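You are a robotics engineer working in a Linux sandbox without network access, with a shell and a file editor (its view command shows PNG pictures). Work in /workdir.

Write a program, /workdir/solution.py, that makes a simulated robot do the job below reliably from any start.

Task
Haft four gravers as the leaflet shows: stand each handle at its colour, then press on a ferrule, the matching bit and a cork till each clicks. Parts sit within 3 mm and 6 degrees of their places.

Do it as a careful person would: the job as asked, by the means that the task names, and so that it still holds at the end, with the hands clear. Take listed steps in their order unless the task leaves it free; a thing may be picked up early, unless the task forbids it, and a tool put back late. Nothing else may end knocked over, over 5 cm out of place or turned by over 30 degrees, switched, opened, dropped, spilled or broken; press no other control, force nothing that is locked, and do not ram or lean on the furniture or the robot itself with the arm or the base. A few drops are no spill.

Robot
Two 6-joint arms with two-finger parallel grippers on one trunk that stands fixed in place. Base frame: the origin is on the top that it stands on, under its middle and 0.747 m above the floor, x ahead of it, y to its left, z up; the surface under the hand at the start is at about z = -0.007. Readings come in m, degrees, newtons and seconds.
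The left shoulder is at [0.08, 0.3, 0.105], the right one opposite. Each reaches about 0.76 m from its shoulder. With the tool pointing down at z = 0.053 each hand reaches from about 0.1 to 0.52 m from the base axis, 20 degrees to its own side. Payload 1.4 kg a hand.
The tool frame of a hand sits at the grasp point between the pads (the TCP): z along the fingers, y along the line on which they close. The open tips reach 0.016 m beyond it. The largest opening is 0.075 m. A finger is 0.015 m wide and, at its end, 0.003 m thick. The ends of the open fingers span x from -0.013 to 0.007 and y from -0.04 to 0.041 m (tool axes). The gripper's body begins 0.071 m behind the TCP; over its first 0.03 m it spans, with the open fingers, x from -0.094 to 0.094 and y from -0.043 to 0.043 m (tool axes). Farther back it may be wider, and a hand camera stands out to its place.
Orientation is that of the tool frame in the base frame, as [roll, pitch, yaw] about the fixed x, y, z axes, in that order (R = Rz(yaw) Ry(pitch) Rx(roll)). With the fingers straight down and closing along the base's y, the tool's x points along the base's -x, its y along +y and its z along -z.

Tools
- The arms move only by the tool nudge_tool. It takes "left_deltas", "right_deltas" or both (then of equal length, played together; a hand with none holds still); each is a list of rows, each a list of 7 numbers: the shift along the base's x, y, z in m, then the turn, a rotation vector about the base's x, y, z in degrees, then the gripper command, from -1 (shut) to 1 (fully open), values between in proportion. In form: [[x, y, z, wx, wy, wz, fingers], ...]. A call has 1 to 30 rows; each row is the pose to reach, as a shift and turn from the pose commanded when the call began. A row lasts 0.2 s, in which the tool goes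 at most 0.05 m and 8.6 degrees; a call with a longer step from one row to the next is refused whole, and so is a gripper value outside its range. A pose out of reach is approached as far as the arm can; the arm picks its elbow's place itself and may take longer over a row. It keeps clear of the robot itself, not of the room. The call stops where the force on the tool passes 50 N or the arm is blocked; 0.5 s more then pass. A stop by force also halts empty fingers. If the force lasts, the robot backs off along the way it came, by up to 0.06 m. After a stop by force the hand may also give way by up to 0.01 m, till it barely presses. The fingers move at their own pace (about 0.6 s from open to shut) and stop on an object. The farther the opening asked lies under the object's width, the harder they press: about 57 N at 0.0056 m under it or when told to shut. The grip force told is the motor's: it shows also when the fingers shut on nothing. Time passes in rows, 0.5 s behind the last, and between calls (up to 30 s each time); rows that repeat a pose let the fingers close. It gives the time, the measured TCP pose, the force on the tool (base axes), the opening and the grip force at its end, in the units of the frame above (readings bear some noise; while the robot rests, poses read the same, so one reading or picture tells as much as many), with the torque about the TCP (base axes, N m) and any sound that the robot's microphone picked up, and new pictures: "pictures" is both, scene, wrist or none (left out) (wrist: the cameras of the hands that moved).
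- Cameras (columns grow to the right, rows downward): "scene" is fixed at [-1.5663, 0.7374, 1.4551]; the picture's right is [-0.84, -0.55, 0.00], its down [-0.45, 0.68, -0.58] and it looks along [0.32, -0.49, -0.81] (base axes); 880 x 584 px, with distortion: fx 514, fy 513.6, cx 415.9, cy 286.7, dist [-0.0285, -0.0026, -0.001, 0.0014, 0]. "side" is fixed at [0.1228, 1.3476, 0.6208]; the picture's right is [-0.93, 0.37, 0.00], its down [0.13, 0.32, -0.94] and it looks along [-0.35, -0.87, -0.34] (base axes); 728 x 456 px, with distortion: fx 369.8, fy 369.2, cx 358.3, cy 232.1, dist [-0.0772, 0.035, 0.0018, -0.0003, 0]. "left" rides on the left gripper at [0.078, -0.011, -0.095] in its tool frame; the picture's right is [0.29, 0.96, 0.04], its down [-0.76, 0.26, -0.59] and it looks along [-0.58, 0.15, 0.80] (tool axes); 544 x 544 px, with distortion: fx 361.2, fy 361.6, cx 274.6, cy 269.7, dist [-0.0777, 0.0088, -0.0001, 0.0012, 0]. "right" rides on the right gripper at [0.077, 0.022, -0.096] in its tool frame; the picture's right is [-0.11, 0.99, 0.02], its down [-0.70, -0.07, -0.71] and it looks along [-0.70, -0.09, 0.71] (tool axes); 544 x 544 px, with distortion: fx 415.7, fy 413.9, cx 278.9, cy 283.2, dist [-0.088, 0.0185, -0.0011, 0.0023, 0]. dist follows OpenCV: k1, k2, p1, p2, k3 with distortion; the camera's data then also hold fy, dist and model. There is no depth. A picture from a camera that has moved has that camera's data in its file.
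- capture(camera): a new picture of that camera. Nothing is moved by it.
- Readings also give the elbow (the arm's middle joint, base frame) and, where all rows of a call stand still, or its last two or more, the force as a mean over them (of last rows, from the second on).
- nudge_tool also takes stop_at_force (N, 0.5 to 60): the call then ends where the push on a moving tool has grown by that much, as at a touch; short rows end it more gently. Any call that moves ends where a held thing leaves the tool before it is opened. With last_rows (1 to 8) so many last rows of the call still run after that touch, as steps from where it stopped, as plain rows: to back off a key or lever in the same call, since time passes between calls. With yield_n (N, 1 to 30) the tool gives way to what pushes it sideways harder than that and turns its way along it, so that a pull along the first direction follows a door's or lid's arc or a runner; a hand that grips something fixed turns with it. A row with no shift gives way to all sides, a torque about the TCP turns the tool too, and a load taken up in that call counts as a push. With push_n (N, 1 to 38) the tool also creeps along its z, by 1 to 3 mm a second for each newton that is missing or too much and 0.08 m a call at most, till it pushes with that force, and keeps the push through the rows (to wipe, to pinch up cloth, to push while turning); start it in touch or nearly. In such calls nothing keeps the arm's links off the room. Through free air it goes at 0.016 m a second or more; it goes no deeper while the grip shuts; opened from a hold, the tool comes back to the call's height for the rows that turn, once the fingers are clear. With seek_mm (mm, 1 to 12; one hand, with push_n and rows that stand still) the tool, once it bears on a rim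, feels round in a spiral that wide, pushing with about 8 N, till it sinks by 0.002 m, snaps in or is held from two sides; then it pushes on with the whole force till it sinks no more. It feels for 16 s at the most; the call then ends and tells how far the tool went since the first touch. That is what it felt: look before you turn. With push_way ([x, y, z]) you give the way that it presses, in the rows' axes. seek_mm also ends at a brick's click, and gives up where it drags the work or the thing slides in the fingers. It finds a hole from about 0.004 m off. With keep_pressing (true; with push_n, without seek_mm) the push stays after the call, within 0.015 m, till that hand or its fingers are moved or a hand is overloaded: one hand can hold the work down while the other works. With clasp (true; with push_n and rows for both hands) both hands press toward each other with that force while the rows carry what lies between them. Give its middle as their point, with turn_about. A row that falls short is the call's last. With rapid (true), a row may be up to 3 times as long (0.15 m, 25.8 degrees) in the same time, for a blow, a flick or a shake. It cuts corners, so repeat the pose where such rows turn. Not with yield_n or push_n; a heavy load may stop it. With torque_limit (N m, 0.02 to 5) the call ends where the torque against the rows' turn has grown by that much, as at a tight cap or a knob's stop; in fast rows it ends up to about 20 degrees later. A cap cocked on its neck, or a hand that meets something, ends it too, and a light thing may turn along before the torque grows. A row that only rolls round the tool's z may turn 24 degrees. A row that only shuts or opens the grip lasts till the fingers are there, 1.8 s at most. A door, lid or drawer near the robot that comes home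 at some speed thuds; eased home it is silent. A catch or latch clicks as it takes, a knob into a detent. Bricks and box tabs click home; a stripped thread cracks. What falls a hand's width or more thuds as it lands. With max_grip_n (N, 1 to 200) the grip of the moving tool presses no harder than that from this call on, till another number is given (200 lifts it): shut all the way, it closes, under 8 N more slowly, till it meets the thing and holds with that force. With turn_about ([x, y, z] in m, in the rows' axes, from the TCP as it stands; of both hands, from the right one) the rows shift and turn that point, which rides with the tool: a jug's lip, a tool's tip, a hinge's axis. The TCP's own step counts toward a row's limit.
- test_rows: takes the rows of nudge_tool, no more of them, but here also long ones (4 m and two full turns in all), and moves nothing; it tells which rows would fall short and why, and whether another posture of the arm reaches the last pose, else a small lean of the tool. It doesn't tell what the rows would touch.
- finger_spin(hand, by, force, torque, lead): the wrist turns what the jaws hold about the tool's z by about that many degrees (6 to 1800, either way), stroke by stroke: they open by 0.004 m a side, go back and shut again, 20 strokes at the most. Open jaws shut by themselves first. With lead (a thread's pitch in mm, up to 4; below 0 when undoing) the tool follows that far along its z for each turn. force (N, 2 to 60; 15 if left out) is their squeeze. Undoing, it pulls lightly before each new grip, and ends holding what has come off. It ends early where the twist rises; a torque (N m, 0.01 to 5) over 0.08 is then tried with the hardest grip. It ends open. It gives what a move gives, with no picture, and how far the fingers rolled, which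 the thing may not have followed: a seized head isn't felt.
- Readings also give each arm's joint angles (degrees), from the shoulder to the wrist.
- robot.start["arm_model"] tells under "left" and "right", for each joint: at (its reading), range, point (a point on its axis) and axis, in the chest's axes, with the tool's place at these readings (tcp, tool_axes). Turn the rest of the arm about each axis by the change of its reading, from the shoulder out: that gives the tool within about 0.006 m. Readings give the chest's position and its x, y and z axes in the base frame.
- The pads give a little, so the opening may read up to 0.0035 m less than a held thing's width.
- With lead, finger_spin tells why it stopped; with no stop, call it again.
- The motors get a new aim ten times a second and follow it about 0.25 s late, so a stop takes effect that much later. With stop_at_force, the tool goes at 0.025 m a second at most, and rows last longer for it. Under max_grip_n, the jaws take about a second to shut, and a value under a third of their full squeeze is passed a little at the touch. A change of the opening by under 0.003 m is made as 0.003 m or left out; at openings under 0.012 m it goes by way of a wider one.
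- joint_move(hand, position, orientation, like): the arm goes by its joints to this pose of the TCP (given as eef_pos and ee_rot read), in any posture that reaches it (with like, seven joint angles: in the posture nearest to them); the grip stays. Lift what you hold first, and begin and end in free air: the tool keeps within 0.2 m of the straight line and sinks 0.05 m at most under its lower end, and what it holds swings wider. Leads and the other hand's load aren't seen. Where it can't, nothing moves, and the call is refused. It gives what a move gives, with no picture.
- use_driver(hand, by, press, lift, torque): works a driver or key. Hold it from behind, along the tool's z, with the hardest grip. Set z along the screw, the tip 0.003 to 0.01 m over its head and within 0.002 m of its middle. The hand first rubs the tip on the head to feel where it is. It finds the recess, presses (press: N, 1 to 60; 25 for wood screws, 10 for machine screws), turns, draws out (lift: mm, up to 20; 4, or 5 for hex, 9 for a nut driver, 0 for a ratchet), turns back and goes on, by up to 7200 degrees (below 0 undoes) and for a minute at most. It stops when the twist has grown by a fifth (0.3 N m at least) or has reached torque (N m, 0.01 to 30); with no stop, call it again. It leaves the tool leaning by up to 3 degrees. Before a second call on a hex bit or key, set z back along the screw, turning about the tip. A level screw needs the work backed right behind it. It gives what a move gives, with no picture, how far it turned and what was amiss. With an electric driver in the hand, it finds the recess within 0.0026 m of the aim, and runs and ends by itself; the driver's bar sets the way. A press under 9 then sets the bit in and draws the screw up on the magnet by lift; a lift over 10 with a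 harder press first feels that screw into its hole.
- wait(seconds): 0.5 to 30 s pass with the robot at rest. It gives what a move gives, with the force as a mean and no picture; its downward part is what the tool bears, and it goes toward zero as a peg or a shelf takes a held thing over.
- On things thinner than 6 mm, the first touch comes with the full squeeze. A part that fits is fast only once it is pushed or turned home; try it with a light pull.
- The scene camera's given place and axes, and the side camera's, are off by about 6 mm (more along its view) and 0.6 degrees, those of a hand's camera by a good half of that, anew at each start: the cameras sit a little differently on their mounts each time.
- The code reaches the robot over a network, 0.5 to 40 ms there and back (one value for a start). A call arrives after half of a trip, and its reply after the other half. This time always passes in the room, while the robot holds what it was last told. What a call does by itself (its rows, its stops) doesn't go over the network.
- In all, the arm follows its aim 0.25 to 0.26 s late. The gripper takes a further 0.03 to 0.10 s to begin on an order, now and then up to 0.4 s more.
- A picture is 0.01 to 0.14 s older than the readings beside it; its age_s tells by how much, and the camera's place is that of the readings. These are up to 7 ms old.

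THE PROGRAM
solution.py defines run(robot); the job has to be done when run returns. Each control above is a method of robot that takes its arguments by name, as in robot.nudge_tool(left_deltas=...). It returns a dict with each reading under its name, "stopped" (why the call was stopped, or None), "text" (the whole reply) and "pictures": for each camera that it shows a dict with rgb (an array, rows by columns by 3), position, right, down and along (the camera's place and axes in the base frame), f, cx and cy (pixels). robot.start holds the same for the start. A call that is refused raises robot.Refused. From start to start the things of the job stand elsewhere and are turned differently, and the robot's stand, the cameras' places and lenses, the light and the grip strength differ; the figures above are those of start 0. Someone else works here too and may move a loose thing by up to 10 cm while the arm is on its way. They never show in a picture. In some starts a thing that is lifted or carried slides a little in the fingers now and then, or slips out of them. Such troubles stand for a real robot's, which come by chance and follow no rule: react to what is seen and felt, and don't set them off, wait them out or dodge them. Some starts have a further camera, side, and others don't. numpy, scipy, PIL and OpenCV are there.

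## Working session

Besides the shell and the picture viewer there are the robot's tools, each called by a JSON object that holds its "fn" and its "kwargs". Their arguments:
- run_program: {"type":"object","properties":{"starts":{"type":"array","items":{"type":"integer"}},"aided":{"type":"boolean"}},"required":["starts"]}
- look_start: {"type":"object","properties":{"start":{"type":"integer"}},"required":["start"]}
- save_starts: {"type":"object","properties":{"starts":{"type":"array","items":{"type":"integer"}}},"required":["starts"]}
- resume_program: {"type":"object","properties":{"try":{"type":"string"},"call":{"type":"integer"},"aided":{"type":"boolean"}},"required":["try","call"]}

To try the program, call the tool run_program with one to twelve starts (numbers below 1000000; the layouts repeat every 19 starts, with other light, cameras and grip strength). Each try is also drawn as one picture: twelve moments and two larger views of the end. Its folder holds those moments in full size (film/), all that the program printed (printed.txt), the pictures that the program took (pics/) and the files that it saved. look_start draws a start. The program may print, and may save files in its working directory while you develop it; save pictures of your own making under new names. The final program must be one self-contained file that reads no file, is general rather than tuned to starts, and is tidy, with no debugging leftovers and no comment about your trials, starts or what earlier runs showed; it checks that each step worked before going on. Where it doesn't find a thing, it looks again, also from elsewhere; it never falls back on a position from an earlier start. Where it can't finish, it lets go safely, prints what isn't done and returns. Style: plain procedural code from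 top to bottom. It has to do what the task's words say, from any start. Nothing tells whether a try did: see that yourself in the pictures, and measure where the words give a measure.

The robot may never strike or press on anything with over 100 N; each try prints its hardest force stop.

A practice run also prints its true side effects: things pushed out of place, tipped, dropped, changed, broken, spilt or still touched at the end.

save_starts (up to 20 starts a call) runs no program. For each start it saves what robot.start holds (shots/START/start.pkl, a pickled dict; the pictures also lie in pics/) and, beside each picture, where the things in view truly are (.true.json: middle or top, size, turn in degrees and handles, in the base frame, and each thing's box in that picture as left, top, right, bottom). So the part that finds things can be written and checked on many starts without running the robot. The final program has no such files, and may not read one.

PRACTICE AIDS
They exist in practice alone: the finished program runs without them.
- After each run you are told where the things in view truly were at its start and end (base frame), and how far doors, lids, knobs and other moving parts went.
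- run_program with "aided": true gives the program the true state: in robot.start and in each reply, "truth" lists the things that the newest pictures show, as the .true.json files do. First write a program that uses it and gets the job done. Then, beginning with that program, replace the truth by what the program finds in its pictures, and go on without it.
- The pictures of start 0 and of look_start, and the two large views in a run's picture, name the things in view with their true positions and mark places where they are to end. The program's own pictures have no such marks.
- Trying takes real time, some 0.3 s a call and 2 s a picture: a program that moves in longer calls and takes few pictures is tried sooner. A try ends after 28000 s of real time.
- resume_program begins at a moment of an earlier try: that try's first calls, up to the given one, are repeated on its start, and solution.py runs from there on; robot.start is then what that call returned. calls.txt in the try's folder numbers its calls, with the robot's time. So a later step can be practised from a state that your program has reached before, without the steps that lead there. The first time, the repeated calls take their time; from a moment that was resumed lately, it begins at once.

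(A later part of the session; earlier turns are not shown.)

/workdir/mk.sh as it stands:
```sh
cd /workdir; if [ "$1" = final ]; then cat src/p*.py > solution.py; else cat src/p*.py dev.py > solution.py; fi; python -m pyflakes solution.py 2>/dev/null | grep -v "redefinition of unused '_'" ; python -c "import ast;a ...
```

```bash
cd /workdir && wc -l src/* dev.py mk.sh && cat src/p1_geom.py
```

```text
  348 src/p1_geom.py
  268 src/p2_vision.py
  107 src/p3_model.py
  247 src/p4_find.py
  179 src/p5_motion.py
  314 src/p6_plan.py
  366 src/p7_task.py
  112 dev.py
    1 mk.sh
 1942 total
"""Haft four gravers: handles into the holder, then ferrules, bits and corks onto them.

Every picture of a hand camera is located against the edges of the parts board. These
fixes train a model of each arm's error, and the parts are measured by fitting their
turned profiles to the pictures. Lengths are in metres and angles in radians, but the
shape tables are in millimetres; the parts' common size factor is measured at the start.
"""
import cv2
import numpy as np
from scipy.optimize import linear_sum_assignment
from scipy.sparse.csgraph import dijkstra
from scipy.spatial.transform import Rotation

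MM = 0.001
DEG = np.pi / 180
UP = np.array([0.0, 0.0, 1.0])
SIDE = {"left": 1, "right": -1}
OTHER = {"left": "right", "right": "left"}
COLOURS = ("red", "blue", "green", "yellow")

# The arm: joints are base, shoulder, elbow, wrist pitch, wrist yaw and roll.
ARM_FOOT = np.array([0.06, 0.3, 0.105])
SHOULDER_OUT, UPPER_ARM, FOREARM, FOREARM_RISE, WRIST_LINK = 0.02, 0.264, 0.245, 0.06, 0.074
WRIST_TO_TCP = np.array([0.044, 0.0, 0.1663])
JOINT_LOW = np.array([-100, -80, 32, -86, 4, -116]) * DEG
JOINT_HIGH = np.array([110, 110, 173, 87.5, 176, 116]) * DEG
JOINT_LAG = np.array([0.17, 0.68, 0.55, 0.62, 0.48, 0.3]) * DEG
JOINT_STEP = np.array([0.08, 0.12, 0.18, 0.06, 0.06, 0.2]) * DEG
JOINT_STIFFNESS = np.array([80, 80, 80, 10, 10, 10])
ARM_MASSES = np.array([0.95, 0.45, 0.75, 0.6])
ERROR_SPREAD = np.array([[2, 2, 2, 7, 12, 4], [4, 4, 4, 20, 20, 20], [15, 15, 15, 35, 35, 35],
                         [4, 4, 4, 10, 10, 10], [0.1, 2, 2, 3, 3, 3], [3, 1, 1, 1, 2, 2]]) / 1000
JOINT_LEVER = np.array([0.4, 0.4, 0.35, 0.27, 0.2, 0.12])
PARKED = np.array([-20, -12, 106, 76, 90, 0]) * DEG
SURVEY = np.array([[12, 0, 94, 84, 108, -78], [38, 0, 94, 84, 110, -55], [62, 16, 78, 84, 110, -35],
                   [55, 12, 81, 82, 93, 35], [38, -15, 108, 86, 90, 8], [11, -15, 107, 68, 61, -53]]) * DEG
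FULL_OPENING, SPARE_OPENINGS = 0.075, (12 * MM, 6 * MM)
TRAVEL_ROOM, HEADROOM = 25 * MM, 0.58
REGRIP_COST, MOST_SETBACKS, SEARCH_VIEWS = 4, 36, 8
GAP = 6 * MM
# Where to aim a part that has not gone in, along and across the camera's view.
AIM_OFFSETS = np.array([[0, 0], [0, 0], [0.7, 0], [-0.7, 0], [0, 0.5], [0, -0.5]]) * MM

# A finger, by tool z: its thickness and the x of its slanted edge. Its straight edge is at FINGER_FRONT.
FINGER_Z = np.array([-57, -50, -39, -11, 16]) * MM
FINGER_THICK = np.array([32, 28, 19.5, 7.6, 2.6]) * MM
FINGER_BACK = np.array([-98, -98, -57, -29.5, -5]) * MM
FINGER_FRONT = 7 * MM
FINGER_TIP = np.array([1, 0, 16]) * MM
# Points of the pads at which a part's axis may cross them.
PAD_POINTS = np.array([[0.5, 0, 11], [0.5, 0, 12.8], [4, 0, 13.3], [-2, 0, 13.3]]) * MM
# Its outline as the hand's camera sees it: x, distance outward from the pad, z.
FINGER_OUTLINE = np.array([[6.7, 19.7, -40], [6.8, 7.6, -11.2], [7, 2.6, 15.95], [6.05, 0.05, 16.15],
                           [-5.9, -0.3, 14.8], [-50, 2.15, -34.4]])

# The board's frame has its origin on the felt's middle, x away from the robot and y to its left.
BOARD_HALF, FELT_HALF, BOARD_THICK, RIM_DROP = (111.0, 241.5), (105.4, 235.9), 11.7, 0.64
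HOLDER_X, HOLDER_HALF_Y, HOLDER_TOP = (-29.3, 28.8), 108.2, 25.05
SOCKET_X, SOCKET_PITCH, SOCKET_RADIUS = 4.7, 53.2, 15.35
HOLDER_GREY = np.array([130.0, 133.0, 138.0])
TAB_X, TAB_HALF_Y = -15.45, 14.6
RACK_HALF_X, RACK_Y, RACK_TOP = 96.7, (-206.9, -179.85), 20.25
LEAFLET_HALF, LEAFLET_LENGTH, LEAFLET_SLOPE, LEAFLET_LIFT = 0.2104, 0.297, 60 * DEG, 0.0055

# Turned parts, foot at z = 0. "wall" is the outer profile (z, r), "rims" the circles that show as
# edges, "band" the coloured stretch, "bore" the hole's mouth (z, r) and "hull" the cylinders round
# the part (z, z, r). Its foot meets the graver at "mouth" over the felt and is home at "seat";
# "press" is the most force it gets, "grips" are the heights at which it may be held, and "sharp" is
# how well its edges show.
SHAPES = {
    "handle": dict(wall=[(0, 14.2), (1, 14.8), (18, 14.8), (31.5, 14.8), (36, 14.3), (41, 12.9), (46, 10.8),
                         (50, 9.3), (53, 9.4), (56, 10.1), (56.1, 7.1), (66.8, 7.1), (67.5, 6.6)],
                   rims=[(0.7, 14.7), (56, 10.1), (56.1, 7.1), (67.1, 7.0)], band=(18, 31.5), bore=(66.5, 3.2),
                   hull=[(0, 40, 14.8), (40, 56.1, 11), (56.1, 67.5, 7.1)], mouth=HOLDER_TOP, seat=8.1, press=0,
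                   grips=(29, 16, 63.5), sharp=1),
    "ferrule": dict(wall=[(0, 9.3), (11, 9.3)], rims=[(0, 9.3), (11, 9.3), (11, 7.8)], band=None, bore=None,
                    hull=[(0, 11, 9.3)], mouth=75.6, seat=64.2, press=42, grips=(5.5, 7.5, 9), sharp=0.95),
    "bit": dict(wall=[(0, 2.7), (18, 2.7), (18.1, 5.7), (25.5, 5.7), (38.5, 5.7), (41, 5.7), (51, 4.4), (74.7, 4.2),
                      (74.8, 2.5), (85, 2.5), (92.8, 0.4)],
                rims=[(0, 2.6), (18.1, 5.7), (74.7, 4.2), (92.8, 0.4)], band=(25.5, 38.5), bore=None,
                hull=[(0, 18, 2.7), (18, 47, 5.7), (47, 92.8, 4.3)], mouth=75.6, seat=57.6, press=36,
                grips=(58, 67, 30), sharp=0.85),
    "cork": dict(wall=[(0, 8.15), (23.2, 8.15)], rims=[(0, 8.1), (23.2, 8.1)], band=None, bore=None,
                 hull=[(0, 23.2, 8.15)], mouth=150.4, seat=132.3, press=28, grips=(12, 17, 7), sharp=1),
}
# How the logarithms of red, green and blue change on leaving each colour.
LEAVING = {"red": (-2, 1.5, 0.5), "blue": (2, 0, -2), "green": (1.5, -3, 1.5), "yellow": (-1, -1.5, 2.5),
           None: (0, 0, 0)}
# Hues as log(red / green) and log(blue / green), and how far each may stray.
HUES = {"red": (1.0, -0.05, 0.25, 0.25), "blue": (-0.4, 0.57, 0.25, 0.25), "green": (-0.72, -0.82, 0.2, 0.25),
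        "yellow": (0.2, -1.4, 0.18, 0.42), "ferrule": (-0.05, -0.8, 0.2, 0.24), "cork": (0.2, -0.3, 0.12, 0.15),
        "felt": (-0.45, -0.18, 0.22, 0.25), "grey": (0, 0.03, 0.09, 0.11)}
SURE_SHARE, LEAST_SHARE = 0.7, 0.56
CELL = 2.5 * MM
TABLE = np.stack(np.meshgrid(np.arange(0.02, 0.64, CELL), np.arange(-0.52, 0.52, CELL), [0.0], indexing="ij"), -1)[:, :, 0]

job = {}


# ---------------------------------------------------------------- geometry

def unit(v):
    return v / (np.linalg.norm(v, axis=-1, keepdims=True) + 1e-12)


def turn(rotvec):
    return Rotation.from_rotvec(rotvec).as_matrix()


def frame(position, axes=np.eye(3)):
    position = np.asarray(position, float)
    pose = np.zeros(np.broadcast_shapes(position.shape[:-1], axes.shape[:-2]) + (4, 4))
    pose[..., :3, :3], pose[..., :3, 3], pose[..., 3, 3] = axes, position, 1
    return pose


def carry(pose, points):
    """Points (or one point) of the frame `pose` (or of a stack of frames) in the outer frame."""
    points = np.asarray(points, float)
    if points.ndim == 1:
        return pose[..., :3, :3] @ points + pose[..., :3, 3]
    return points @ np.swapaxes(pose[..., :3, :3], -1, -2) + pose[..., None, :3, 3]


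def shifted(pose, shift):
    return frame(pose[..., :3, 3] + shift, pose[..., :3, :3])


def nudged(pose, twist):
    """The pose shifted by twist[:3] and turned about its own origin by twist[3:]."""
    return frame(pose[..., :3, 3] + twist[..., :3], turn(twist[..., 3:]) @ pose[..., :3, :3])


def twist_between(start, end):
    return np.r_[end[:3, 3] - start[:3, 3], Rotation.from_matrix(end[:3, :3] @ start[:3, :3].T).as_rotvec()]


def is_near(pose, other, shift, angle):
    twist = twist_between(pose, other)
    return np.linalg.norm(twist[:3]) < shift and np.linalg.norm(twist[3:]) < angle


def spread(shift, angle):
    """Covariance of a twist from the deviations of its shift and its turn."""
    return np.diag(np.r_[np.ones(3) * shift, np.ones(3) * angle] ** 2)


def level_spread(shift, angle):
    return spread([shift, shift, 1e-5], [1e-4, 1e-4, angle])


def turned_spread(covariance, axes):
    both = np.kron(np.eye(2), axes)
    return both @ covariance @ both.T


def axes_along(axis):
    """Some frame whose z is `axis`."""
    z = unit(np.asarray(axis, float))
    y = unit(np.cross(z, [1, 0, 0]) if abs(z[2]) > 0.7 else np.cross(UP, z))
    return np.c_[np.cross(y, z), y, z]


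def tool_axes(heading, tilt):
    """Fingers closing level and leaning by `tilt` from straight down toward `heading`; the camera trails."""
    heading, tilt = np.broadcast_arrays(heading, tilt)
    angles = np.stack([np.zeros(heading.shape), -tilt, heading], -1)
    return Rotation.from_euler("xyz", angles).as_matrix() * [-1, 1, -1]


def combinations(*values):
    return [grid.ravel() for grid in np.meshgrid(*values, indexing="ij")]


# ---------------------------------------------------------------- the arm's kinematics

def arm_chain(hand, joints):
    """The tool's pose, and a point and the direction of each joint's axis."""
    side = SIDE[hand]
    base, shoulder, elbow, pitch, yaw, roll = np.moveaxis(np.asarray(joints)[..., None], -2, 0)
    out = np.cos(base) * [1, 0, 0] - np.sin(base) * [0, side, 0]
    across = np.cross(UP, out)
    fore = shoulder + elbow - np.pi / 2
    link = np.cos(fore + pitch) * out - np.sin(fore + pitch) * UP
    hinge = np.sin(fore + pitch) * out + np.cos(fore + pitch) * UP
    foot = ARM_FOOT * [1, side, 1] + 0 * out
    p1 = foot + SHOULDER_OUT * out
    p2 = p1 + UPPER_ARM * (np.sin(shoulder) * out + np.cos(shoulder) * UP)
    p3 = (p2 + FOREARM * (np.cos(fore) * out - np.sin(fore) * UP)
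          + FOREARM_RISE * (np.sin(fore) * out + np.cos(fore) * UP))
    wrist = p3 + WRIST_LINK * link
    z = np.sin(yaw) * link - side * np.cos(yaw) * across
    x = -np.cos(roll) * hinge + side * np.sin(roll) * np.cross(z, hinge)
    axes = np.stack([x, np.cross(z, x), z], -1)
    points = np.stack([foot, p1, p2, p3, wrist, wrist], -2)
    directions = np.stack([-side * UP + 0 * out, across, across, across, side * hinge, -side * z], -2)
    return frame(wrist + axes @ WRIST_TO_TCP, axes), points, directions


def solve_joints(hand, pose):
    """Joint angles at which the arm reads `pose`; the elbow's is out of range where that is too far."""
    side = SIDE[hand]
    x, z = pose[..., :3, 0], pose[..., :3, 2]
    wrist = pose[..., :3, 3] - pose[..., :3, :3] @ WRIST_TO_TCP - ARM_FOOT * [1, side, 1]
    out = unit(wrist * [1, 1, 0])
    across = np.cross(UP, out)
    dip = np.arctan2(-z[..., 2], (z * out).sum(-1))
    yaw = np.arccos(np.clip(-side * (z * across).sum(-1), -1, 1))
    hinge = np.sin(dip)[..., None] * out + np.cos(dip)[..., None] * UP
    roll = np.arctan2(side * (x * np.cross(z, hinge)).sum(-1), -(x * hinge).sum(-1))
    reach = (wrist * out).sum(-1) - SHOULDER_OUT - WRIST_LINK * np.cos(dip)
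    height = wrist[..., 2] + WRIST_LINK * np.sin(dip)
    fore = np.hypot(FOREARM, FOREARM_RISE)
    cosine = (reach ** 2 + height ** 2 - UPPER_ARM ** 2 - fore ** 2) / (2 * UPPER_ARM * fore)
    bend = np.arccos(np.clip(cosine, -1, 1))
    shoulder = np.arctan2(reach, height) - np.arctan2(fore * np.sin(bend), UPPER_ARM + fore * np.cos(bend))
    elbow = bend + np.arctan2(FOREARM_RISE, FOREARM)
    base = -side * np.arctan2(out[..., 1], out[..., 0])
    return np.stack([base, shoulder, elbow, dip - shoulder - elbow + np.pi / 2, yaw, roll], -1)


def joint_room(joints):
    return np.minimum(joints - JOINT_LOW, JOINT_HIGH - joints).min(-1)


def jacobian(hand, joints, point):
    """How `point`, riding with the tool, shifts and turns with each joint."""
    _, points, directions = arm_chain(hand, joints)
    return np.swapaxes(np.concatenate([np.cross(directions, point[..., None, :] - points), directions], -1), -1, -2)


# ---------------------------------------------------------------- the things on the table
# A solid is a box (pose, half sizes) widened in its x and y by a radius, so a cylinder is one too.

def length_of(kind):
    return SHAPES[kind]["wall"][-1][0] * job["mm"]


def radius_of(kind):
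    return max(r for _, r in SHAPES[kind]["wall"]) * job["mm"]


def point_on(kind, pose, height):
    """The point of a part's axis `height` mm over its foot. A part's frame lies in its middle."""
    return pose[..., :3, 3] + pose[..., :3, 2] * (height * job["mm"] - length_of(kind) / 2)


def socket_y(index):
    return SOCKET_PITCH * (1.5 - index)


def seat_pose(kind, index):
    foot = carry(job["holder"], np.array([SOCKET_X, socket_y(index), SHAPES[kind]["seat"]]) * job["mm"])
    return frame(foot + length_of(kind) / 2 * UP)


def table_height():
    return job["board"][2, 3] - BOARD_THICK * job["mm"]


def box_solid(pose, spans, scale=1.0):
    low, high = np.array(spans).T * scale
    return pose @ frame((low + high) / 2), (high - low) / 2 - [MM, MM, 0], MM


def rack_solid():
    return box_solid(job["board"], [(-RACK_HALF_X, RACK_HALF_X), RACK_Y, (-50, RACK_TOP)], job["mm"])


def fixed_solids():
    both, mm = np.array([-1, 1]), job["mm"]
    solids = [box_solid(np.eye(4), [2 * both, 2 * both, (-1, table_height())]),
              box_solid(job["board"], [both * BOARD_HALF[0], both * BOARD_HALF[1], (-50, 0)], mm),
              rack_solid(),
              box_solid(job["holder"], [HOLDER_X, both * HOLDER_HALF_Y, (-50, HOLDER_TOP)], mm),
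              box_solid(job["leaflet"], [(-0.01, LEAFLET_LENGTH), both * LEAFLET_HALF, (-0.17, 0.002)]),
              (np.eye(4), 0.8 * UP, 0.05)]
    for side in both:
        foot = frame(ARM_FOOT * [1, side, 0])
        solids += [(foot, 0.21 * UP, 0.05), box_solid(foot, [0.04 * both, 0.1 * both, 0.012 * both])]
    return solids


def part_solids(kind, pose):
    return [(frame(point_on(kind, pose, (low + high) / 2), pose[:3, :3]), (high - low) / 2 * job["mm"] * UP, radius * job["mm"])
            for low, high, radius in SHAPES[kind]["hull"]]


def other_solids(*left_out):
    """The parts whose place is known, but for those left out."""
    return [solid for part in job["parts"] if part["pose"] is not None and not any(part is other for other in left_out)
            for solid in part_solids(part["kind"], part["pose"])]


def distances(solids, points, limit):
    """From each point to the nearest solid, up to `limit`; negative inside."""
    flat = points.reshape(-1, 3)
    nearest = np.full(len(flat), float(limit))
    low, high = flat.min(0, initial=9) - limit, flat.max(0, initial=-9) + limit
    y, z = flat.T[1:].copy()
    for pose, half, radius in solids:
        middle, extent = pose[:3, 3], np.abs(pose[:3, :3]) @ (half + [radius, radius, 0])
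        if (middle + extent > low).all() and (middle - extent < high).all():
            near = np.flatnonzero((z < middle[2] + extent[2] + limit) & (np.abs(y - middle[1]) < extent[1] + limit))
            beyond = np.abs((flat[near] - middle) @ pose[:3, :3]) - half
            side = np.hypot(*np.maximum(beyond[:, :2], 0).T) - radius
            away = np.hypot(np.maximum(side, 0), np.maximum(beyond[:, 2], 0)) + np.minimum(np.maximum(side, beyond[:, 2]), 0)
            nearest[near] = np.minimum(nearest[near], away)
    return nearest.reshape(points.shape[:-1])


def hidden_by(solids, eyes, points, margin=0.0, farthest=0.99):
    """Which lines of sight meet a solid before the `farthest` share of the way to their point."""
    rays = (points - eyes).reshape(-1, 3)
    starts, ways = np.broadcast_to(eyes, (points - eyes).shape).reshape(-1, 3), unit(rays)
    hidden = np.zeros(len(rays), bool)
    for pose, half, radius in solids:
        size, apart = half + [radius, radius, 0] + margin, starts - pose[:3, 3]
        near = np.flatnonzero(np.einsum("ij,ij->i", apart, apart) - np.einsum("ij,ij->i", apart, ways) ** 2 < size @ size)
        if len(near):
            start, ray = apart[near] @ pose[:3, :3], rays[near] @ pose[:3, :3] + 1e-12
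            enter = ((-np.sign(ray) * size - start) / ray).max(1, initial=0)
            leave = ((np.sign(ray) * size - start) / ray).min(1, initial=farthest)
            closest = np.clip(-(start * ray)[:, :2].sum(1) / (ray[:, :2] ** 2).sum(1), enter, leave)
            off_axis = np.linalg.norm((start + closest[:, None] * ray)[:, :2], axis=1)
            hidden[near] |= (enter < leave) & (off_axis < size[0] + half[1])
    return hidden.reshape((points - eyes).shape[:-1])


def ground_height(points, solids):
    """The top of the highest of these level boxes at each point."""
    return np.max([np.where((np.abs((points - pose[:3, 3]) @ pose[:3, :2]) < half[:2] + radius).all(-1), pose[2, 3] + half[2], -1)
                   for pose, half, radius in solids], 0)


def wall_points(kind):
    heights, radii = np.array(SHAPES[kind]["wall"], float).T
    rings = [circle_edges(z * UP, np.interp(z, heights, radii), 12)[:, :3] for z in np.linspace(0, heights[-1], 9)]
    return np.vstack(rings) * job["mm"] - length_of(kind) / 2 * UP


def can_rest(part, pose):
    """Whether the part would be borne on both sides of its middle, and sink into nothing."""
    points = carry(pose, wall_points(part["kind"]))
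    gaps = distances(fixed_solids() + other_solids(part), points, 5 * MM)
    along = (points[gaps < 3 * MM] - pose[:3, 3]) @ unit(pose[:3, 2] * [1, 1, 0])
    in_a_hole = SHAPES[part["kind"]]["band"] and pose[2, 2] > 0.9
    return in_a_hole or (gaps.min() > -3 * MM and along.min(initial=1) < 2 * MM and along.max(initial=-1) > -2 * MM)
```

```bash
cd /workdir && cat src/p6_plan.py
```

```text
# ---------------------------------------------------------------- keeping clear

def hand_spheres(hand):
    """Spheres that fill the shut gripper: centre, radius, and the side to which each moves as it opens."""
    rows = []
    for z in np.array([14.7, 10, 4, -3, -11, -21, -33, -46, -56]) * MM:
        radius = np.interp(z, FINGER_Z, FINGER_THICK) / 2
        back, front = np.interp(z, FINGER_Z, FINGER_BACK) + radius, FINGER_FRONT - radius
        for x in np.linspace(back, front, 2 + int((front - back) / (5 * MM + radius))):
            rows += [(x, side * radius, z, radius, side) for side in (1, -1)]
    rows += [(x, y, -0.078, 0.018, 0) for x in np.linspace(-0.08, -0.009, 4) for y in (-0.027, 0, 0.027)]
    rows += [(-WRIST_TO_TCP[0], 0, z, 0.032, 0) for z in (-0.11, -0.145, -0.18)]
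    lens = carry(job[hand]["mount"], -0.01 * UP)
    rows += [(*point, 0.012, 0) for point in np.linspace((-0.01, 0, -0.125), lens, 6)[:-1]]
    return np.array(rows + [(*lens, 0.02, 0)])


def arm_spheres(hand, tools, openings):
    """Centres of the spheres that fill the hand and its arm, their radii, and the room each should have."""
    spheres = hand_spheres(hand)
    local = spheres[:, :3] + np.multiply.outer(openings, spheres[:, 4:] * [0, 0.5, 0])
    _, points, directions = arm_chain(hand, joints_for(hand, tools))
    elbow, bend, wrist = np.moveaxis(points[..., 2:5, :], -2, 0)
    links = ([elbow + share * (bend - elbow) for share in np.linspace(0, 1, 7)] + [(bend + wrist) / 2]
             + [wrist + out * SIDE[hand] * directions[..., 4, :] for out in (0.035, 0.07)])
    radii = np.r_[spheres[:, 3], np.full(len(links), 0.036)]
    margins = np.r_[np.minimum(3 * MM + 0.13 * (FINGER_Z[-1] - spheres[:, 2]), 15 * MM), np.full(len(links), 25 * MM)]
    return np.concatenate([carry(tools, local), np.stack(links, -2)], -2), radii, margins


def obstacles(hand, *left_out):
    other = OTHER[hand]
    centres, radii, _ = arm_spheres(other, tool_pose(other), job[other]["width"])
    idle = [(frame(centre), (radius + 0.02) * UP, radius + 0.02) for centre, radius in zip(centres, radii) if not 2 * MM < radius < 15 * MM]
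    return fixed_solids() + other_solids(job[hand]["held"], *left_out) + idle + [(frame(UP), (1 - HEADROOM) * UP, 2)]


def clearance(hand, tools, solids):
    """How far the arm and what it holds stay from the solids at each of these poses, up to TRAVEL_ROOM."""
    arm = job[hand]
    centres, radii, margins = arm_spheres(hand, tools, np.full(len(tools), max(arm["width"], arm["opening"])))
    radii = radii + 0.3 * margins
    if arm["held"]:
        load = carry(arm["hold"], wall_points(arm["held"]["kind"])[::3])
        centres, radii = np.concatenate([centres, carry(tools, load)], 1), np.r_[radii, np.zeros(len(load))]
    return np.minimum((distances(solids, centres, TRAVEL_ROOM + radii.max()) - radii).min(1), TRAVEL_ROOM)


def route(hand, goal):
    """Legs of a short and roomy way to the joint readings `goal`: each leg's end and its least clearance."""
    ends, solids = np.array([job[hand]["joints"], goal]), obstacles(hand)
    lift, back = (values[:, None] for values in combinations([0.03, 0.06, 0.1, 0.15], [0, 0.05]))
    tools = true_tool(hand, ends)
    random = np.random.default_rng(0)
    stops = [joints_for(hand, shifted(tool, lift * UP - back * tool[:3, 2])) for tool in tools]
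    stops.append(ends[0] + random.uniform(-0.1, 1.1, (24, 6)) * (ends[1] - ends[0]) - random.random((24, 6)) * [0, 0.6, 0.3, 0.3, 0, 0])
    stops = np.vstack([ends, np.clip(np.vstack(stops), JOINT_LOW + 3 * DEG, JOINT_HIGH - 3 * DEG)])
    costs = np.linalg.norm((stops[:, None] - stops) * JOINT_LEVER, axis=2) + 0.03
    least, rooms = min(5 * MM, clearance(hand, tools, solids).min() - 1.5 * MM), {}
    while True:
        totals, onward = dijkstra(costs, indices=1, return_predecessors=True)
        if np.isinf(totals[0]):
            return []
        legs = [(0, onward[0])]
        while legs[-1][1] != 1:
            legs.append((legs[-1][1], onward[legs[-1][1]]))
        if all(leg in rooms for leg in legs):
            return [(stops[leg[1]], rooms[leg]) for leg in legs]
        for a, b in [leg for leg in legs if leg not in rooms]:
            room = clearance(hand, true_tool(hand, np.linspace(stops[a], stops[b], int(costs[a, b] / 0.01))), solids)
            rooms[a, b] = rooms[b, a] = room.min()
            costs[a, b] = costs[b, a] = costs[a, b] * (1 + 40 * np.mean((1 - room / TRAVEL_ROOM) ** 2)) if room.min() > least else np.inf


def travel(hand, goal):
    """Go round all that is in the way to the joint readings `goal`."""
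    path = [job[hand]["joints"]]
    for end, room in route(hand, goal):
        path += list(paced(hand, [path[-1], end], np.interp(room, [5 * MM, 20 * MM], [15 * MM, 36 * MM])))
    return len(path) > 1 and follow(hand, path[1:])


def is_parked(hand):
    return np.abs(job[hand]["joints"] - PARKED).max() < 5 * DEG


def take_turn(hand):
    """Send the other arm out of the way."""
    return is_parked(OTHER[hand]) or travel(OTHER[hand], PARKED)


def rise(hand, height):
    """Draw the fingers off what lies between them by this much, or by as much as the arm can."""
    tool = tool_pose(hand)
    poses = shifted(tool, np.linspace(1, 0.1, 10)[:, None] * height * way_out(tool))
    return any(reach(hand, pose, 14 * MM) for pose in poses[joint_room(joints_for(hand, poses)) > 1.5 * DEG][:1])


# ---------------------------------------------------------------- choosing how to hold a part
# A hold is the part's pose in the tool frame. A stance is the tool's pose for a hold at some place.

def way_out(tools):
    """The direction nearest to straight up in which the pads can slide."""
    return unit(UP - tools[..., 2:3, 1] * tools[..., :3, 1])


def grip_on(kind, hold):
    """The width between the fingers, and the length along which the pads bear on the part."""
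    if abs(hold[1, 2]) > 0.7:
        return length_of(kind), 8 * MM
    heights, radii = np.array(SHAPES[kind]["wall"], float).T
    along = np.arange(0.25, heights[-1], 0.5)
    radii = np.interp(along, heights, radii) * job["mm"]
    x, _, z = point_on(kind, hold, along[:, None]).T
    outside = np.max([z - FINGER_Z[-1], x - FINGER_FRONT, np.interp(z, FINGER_Z, FINGER_BACK) - x], 0)
    widest = radii[outside < 2.5 * MM].max(initial=0)
    return 2 * widest, 0.5 * job["mm"] * ((outside < 0) & (x > -7 * MM) & (z > -16 * MM) & (radii > widest - 0.3 * MM)).sum()


def holds_for(kind):
    """The sound holds on a kind of part. A ferrule's ends are alike, so it needs fewer."""
    slants = np.arange(-84, 90, 12) if kind == "ferrule" else np.arange(-168, 181, 12)
    holds = [frame(point - point_on(kind, frame(0 * UP, axes.T), height), axes.T)
             for axes in tool_axes(0, slants * DEG) for height in SHAPES[kind]["grips"] for point in PAD_POINTS]
    if not SHAPES[kind]["band"]:
        holds += [frame(PAD_POINTS[0], axes_along([0, side, 0])) for side in (1, -1)]
    return np.array([hold for hold in holds if grip_on(kind, hold)[1] > 4.5 * MM])


def grip_costs(kind, holds):
    return np.array([8 * MM / max(grip_on(kind, hold)[1], 2 * MM) for hold in holds]) ** 2


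def hover_height(kind, holds, tools):
    """How far the tool has to rise for the fingertips to be well over the part."""
    poses = tools @ holds
    top = poses[..., 2, 3] + np.abs(poses[..., 2, 2]) * length_of(kind) / 2
    return np.maximum(top - carry(tools, FINGER_TIP)[..., 2] + 16 * MM, 36 * MM)


def pressing_costs(hand, kind, joints, tools, foot):
    """What makes a stance bad for fitting a part: a wrist that gives, a poor aim, no board in sight."""
    slopes = jacobian(hand, joints, foot)[:, :3]
    give = -0.7 * SHAPES[kind]["press"] * slopes[:, 2] / JOINT_STIFFNESS
    steering = np.linalg.svd(unit(np.swapaxes(slopes[:, :, [1, 3, 4]], 1, 2)), compute_uv=False)[:, -1]
    gaze = np.arccos(-(tools @ job[hand]["mount"])[:, 2, 2])
    return (np.where((joint_room(joints + give) > 0) & (np.abs(tools[:, 2, 1]) < 0.5), 0, np.inf) + (give ** 2).sum(1) / (14 * DEG) ** 2
            + (0.3 / steering) ** 2 + np.clip((gaze - 60 * DEG) / (20 * DEG), 0, 2))


def crowding(hand, tools, openings, solids):
    """The cost of how near the fingertips and the rest of the arm come to the solids; endless if too near."""
    centres, radii, margins = arm_spheres(hand, tools, openings)
    lack = margins + radii - distances(solids, centres, (radii + margins).max())
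    tight, tips = np.maximum(lack / margins, 0), margins < 4 * MM
    costs = 2 * tight[:, tips].max(1) ** 2 + 5 * tight[:, ~tips].max(1) ** 2 + np.maximum(lack[:, tips].max(1) / (8 * MM) + 0.5, 0) ** 2
    return np.where(tight.max(1) < 0.72, costs, np.inf)


def stances(hand, kind, pose, holds, solids, fitting=False):
    """For each hold, the cost, the tool's pose and the opening of the best stance with the part at `pose`."""
    spins = turn(np.arange(24)[:, None] * 15 * DEG * UP)
    if kind == "ferrule":
        spins = np.vstack([spins, spins * [1, -1, -1]])
    tools = frame(pose[:3, 3], axes_along(pose[:3, 2]) @ spins) @ np.linalg.inv(holds)[:, None]
    hovers = shifted(tools, (0.04 if fitting else hover_height(kind, holds[:, None], tools)[..., None]) * way_out(tools))
    joints = joints_for(hand, tools)
    room = np.minimum(joint_room(joints), joint_room(joints_for(hand, hovers)))
    good = (room > 2.5 * DEG) & (tools[..., 2, 2] < 0.3) & (np.abs(tools[..., 2, 1]) < 0.75)
    costs = np.full(good.shape, np.inf)
    openings = np.zeros(good.shape) + [[grip_on(kind, hold)[0]] for hold in holds]
    costs[good] = crowding(hand, tools[good], openings[good], solids)
    good = np.isfinite(costs)
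    opened = np.array([np.maximum(costs[good], crowding(hand, tools[good], openings[good] + spare, solids)) + 0.8 * number
                       for number, spare in enumerate(SPARE_OPENINGS)])
    openings[good] += np.array(SPARE_OPENINGS)[opened.argmin(0)]
    eyes = carry(hovers[good], job[hand]["mount"][:3, 3])
    costs[good] = (np.maximum(opened.min(0), crowding(hand, hovers[good], openings[good], solids))
                   + 1.5 * np.maximum(1 - room[good] / (15 * DEG), 0) ** 2
                   + 2 * hidden_by(solids, eyes, pose[:3, 3] + 15 * MM * fitting * UP)
                   + 4 * tools[good, 2, 1] ** 2 + 0.12 * ((joints[good] - PARKED)[:, [0, 4, 5]] ** 2).sum(1))
    if fitting:
        costs[good] += pressing_costs(hand, kind, joints[good], tools[good], point_on(kind, pose, 0))
    for failed in job["failures"]:
        costs += 1.5 * (np.linalg.norm((tools - failed) * [1, 1, 1, 15], axis=(2, 3)) < 0.7)
    best = np.arange(len(holds)), costs.argmin(1)
    return costs[best], tools[best], openings[best]


def level_of(kind):
    return list(SHAPES).index(kind)


def sockets_for(part):
    """The sockets whose gravers still lack a part like this."""
    return [index for index, stack in enumerate(job["stacks"])
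            if len(stack) <= level_of(part["kind"]) and part["colour"] in (None, job["sockets"][index])]


def later_obstacles(hand, part, level):
    """The obstacles as they will stand when so many kinds of parts are fitted."""
    earlier = list(SHAPES)[:level]
    seated = [solid for kind in earlier for index in range(4) for solid in part_solids(kind, seat_pose(kind, index))]
    return obstacles(hand, part, *[other for other in job["parts"] if other["kind"] in earlier]) + seated


def seating_costs(part, holds):
    """For each hand and hold, the cost of fitting the part to a graver."""
    kind, costs = part["kind"], {}
    for hand in SIDE:
        solids = later_obstacles(hand, part, level_of(kind))
        each = [stances(hand, kind, seat_pose(kind, index), holds, solids, True)[0] for index in sockets_for(part)]
        costs[hand] = grip_costs(kind, holds) + np.min(each, 0)
    return costs


def cheapest_pick(part, pose, holds, onward, level=0):
    """The best way to pick the part up from `pose`, given what each hand's holds cost from there on."""
    plans = [dict(cost=np.inf)]
    for hand, later in onward.items():
        usable = np.isfinite(later)
        if usable.any():
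            costs, tools, openings = stances(hand, part["kind"], pose, holds[usable], later_obstacles(hand, part, level))
            costs = costs + later[usable]
            plans.append(dict(cost=costs.min(), hand=hand, part=part, tool=tools[costs.argmin()], opening=openings[costs.argmin()]))
    return min(plans, key=lambda plan: plan["cost"])


def standing_on(kind, spot, axis):
    axes = axes_along(axis)
    return frame(spot - (wall_points(kind) @ axes[2]).min() * UP, axes)


def rests_for(part):
    """Poses in which to let go of the part over free felt, each with the cost of going on from where it settles."""
    kind, holds = part["kind"], holds_for(part["kind"])
    seating = seating_costs(part, holds)
    x, y = combinations(np.linspace(-72, 72, 7), np.linspace(-150, 200, 15))
    spots = carry(job["board"], np.c_[x, y, 0 * x] * job["mm"])
    room = distances(fixed_solids()[2:] + other_solids(part), spots + 8 * MM * UP, 0.06) - 0.08 * np.abs(x + 30) * MM
    elevations = [0, 25, -25, 90] + {"ferrule": [58], "cork": [-90]}.get(kind, [])
    rests = []
    for region in (y < -60, np.abs(y) <= 60, y > 60):
        spot, onward = spots[region][room[region].argmax()], {}
        for elevation, azimuth in zip(*combinations(elevations, np.arange(8) * 45 * DEG)):
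            if abs(elevation) < 90 or azimuth == 0:
                level = np.array([np.cos(azimuth), np.sin(azimuth), 0])
                axis = np.cos(elevation * DEG) * level + np.sin(elevation * DEG) * UP
                settled = tuple(level if abs(elevation) < 45 else np.sign(elevation) * UP)
                if settled not in onward:
                    onward[settled] = cheapest_pick(part, standing_on(kind, spot, settled), holds, seating, level_of(kind))["cost"]
                risk = 3 * np.linalg.norm(axis - settled) + 6 * (kind == "bit" and elevation == 90)
                rests.append((standing_on(kind, spot + MM * UP, axis), REGRIP_COST + risk + min(onward[settled], 4 * REGRIP_COST)))
    return rests


def plan_regrip(part):
    """How to pick the part up so as to put it down where it can be held better."""
    kind, holds, rests = part["kind"], holds_for(part["kind"]), rests_for(part)
    onward = {}
    for hand in SIDE:
        solids = obstacles(hand, part)
        usable = np.isfinite(stances(hand, kind, part["pose"], holds, solids)[0])
        onward[hand] = np.where(usable, grip_costs(kind, holds), np.inf)
        if usable.any():
            onward[hand][usable] += np.min([stances(hand, kind, pose, holds[usable], solids)[0] + cost for pose, cost in rests], 0)
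    return cheapest_pick(part, part["pose"], holds, onward)


def bare_pick_cost(part, level=0):
    holds = holds_for(part["kind"])
    return cheapest_pick(part, part["pose"], holds, dict.fromkeys(SIDE, grip_costs(part["kind"], holds)), level)["cost"]


def plan_ahead(kind):
    """How to move a part out of a place that will be hard to get at once this kind is fitted, if there is one."""
    for part in loose_parts():
        if level_of(part["kind"]) > level_of(kind) and part["foreseen"] != kind and kind != "ferrule":
            part["foreseen"], bearable = kind, bare_pick_cost(part) + 3
            if all(bare_pick_cost(part, level) > bearable for level in (level_of(kind) + 1, level_of(part["kind"]))):
                plan = plan_regrip(part)
                if np.isfinite(plan["cost"]):
                    return plan
    return None


def choose_pick(parts):
    """Which of these parts of one kind is easiest to fit next, and how to pick it up."""
    holds = holds_for(parts[0]["kind"])
    seating = {name: seating_costs(part, holds) for name, part in {name_of(part): part for part in parts}.items()}
    plans = [cheapest_pick(part, part["pose"], holds, seating[name_of(part)]) for part in parts]
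    if min(plan["cost"] for plan in plans) > 2 * REGRIP_COST:
        plans.append(plan_regrip(min(parts, key=bare_pick_cost)))
    for other in sorted(loose_parts(), key=lambda other: np.linalg.norm(other["pose"][:2, 3] - parts[0]["pose"][:2, 3]))[1:3]:
        if np.isinf(min(plan["cost"] for plan in plans)):
            plans.append(plan_regrip(other))
    return min(plans, key=lambda plan: plan["cost"])


def choose_goal(hand, may_fit):
    """Where the held part is to go: the socket (None for a rest on the felt), the stance, and the opening to let go."""
    part, holds, solids = job[hand]["held"], job[hand]["hold"][None], obstacles(hand)
    goals = []
    for index in sockets_for(part) if may_fit else []:
        if len(job["stacks"][index]) == level_of(part["kind"]):
            costs, tools, openings = stances(hand, part["kind"], seat_pose(part["kind"], index), holds, solids, True)
            goals.append(dict(cost=costs[0], index=index, tool=tools[0], opening=openings[0]))
    if not any(goal["cost"] < 1.5 * REGRIP_COST for goal in goals):
        for pose, onward in rests_for(part):
            costs, tools, openings = stances(hand, part["kind"], pose, holds, solids)
            goals.append(dict(cost=costs[0] + onward, index=None, tool=tools[0], opening=openings[0]))
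    return min(reversed(goals), key=lambda goal: goal["cost"])
```

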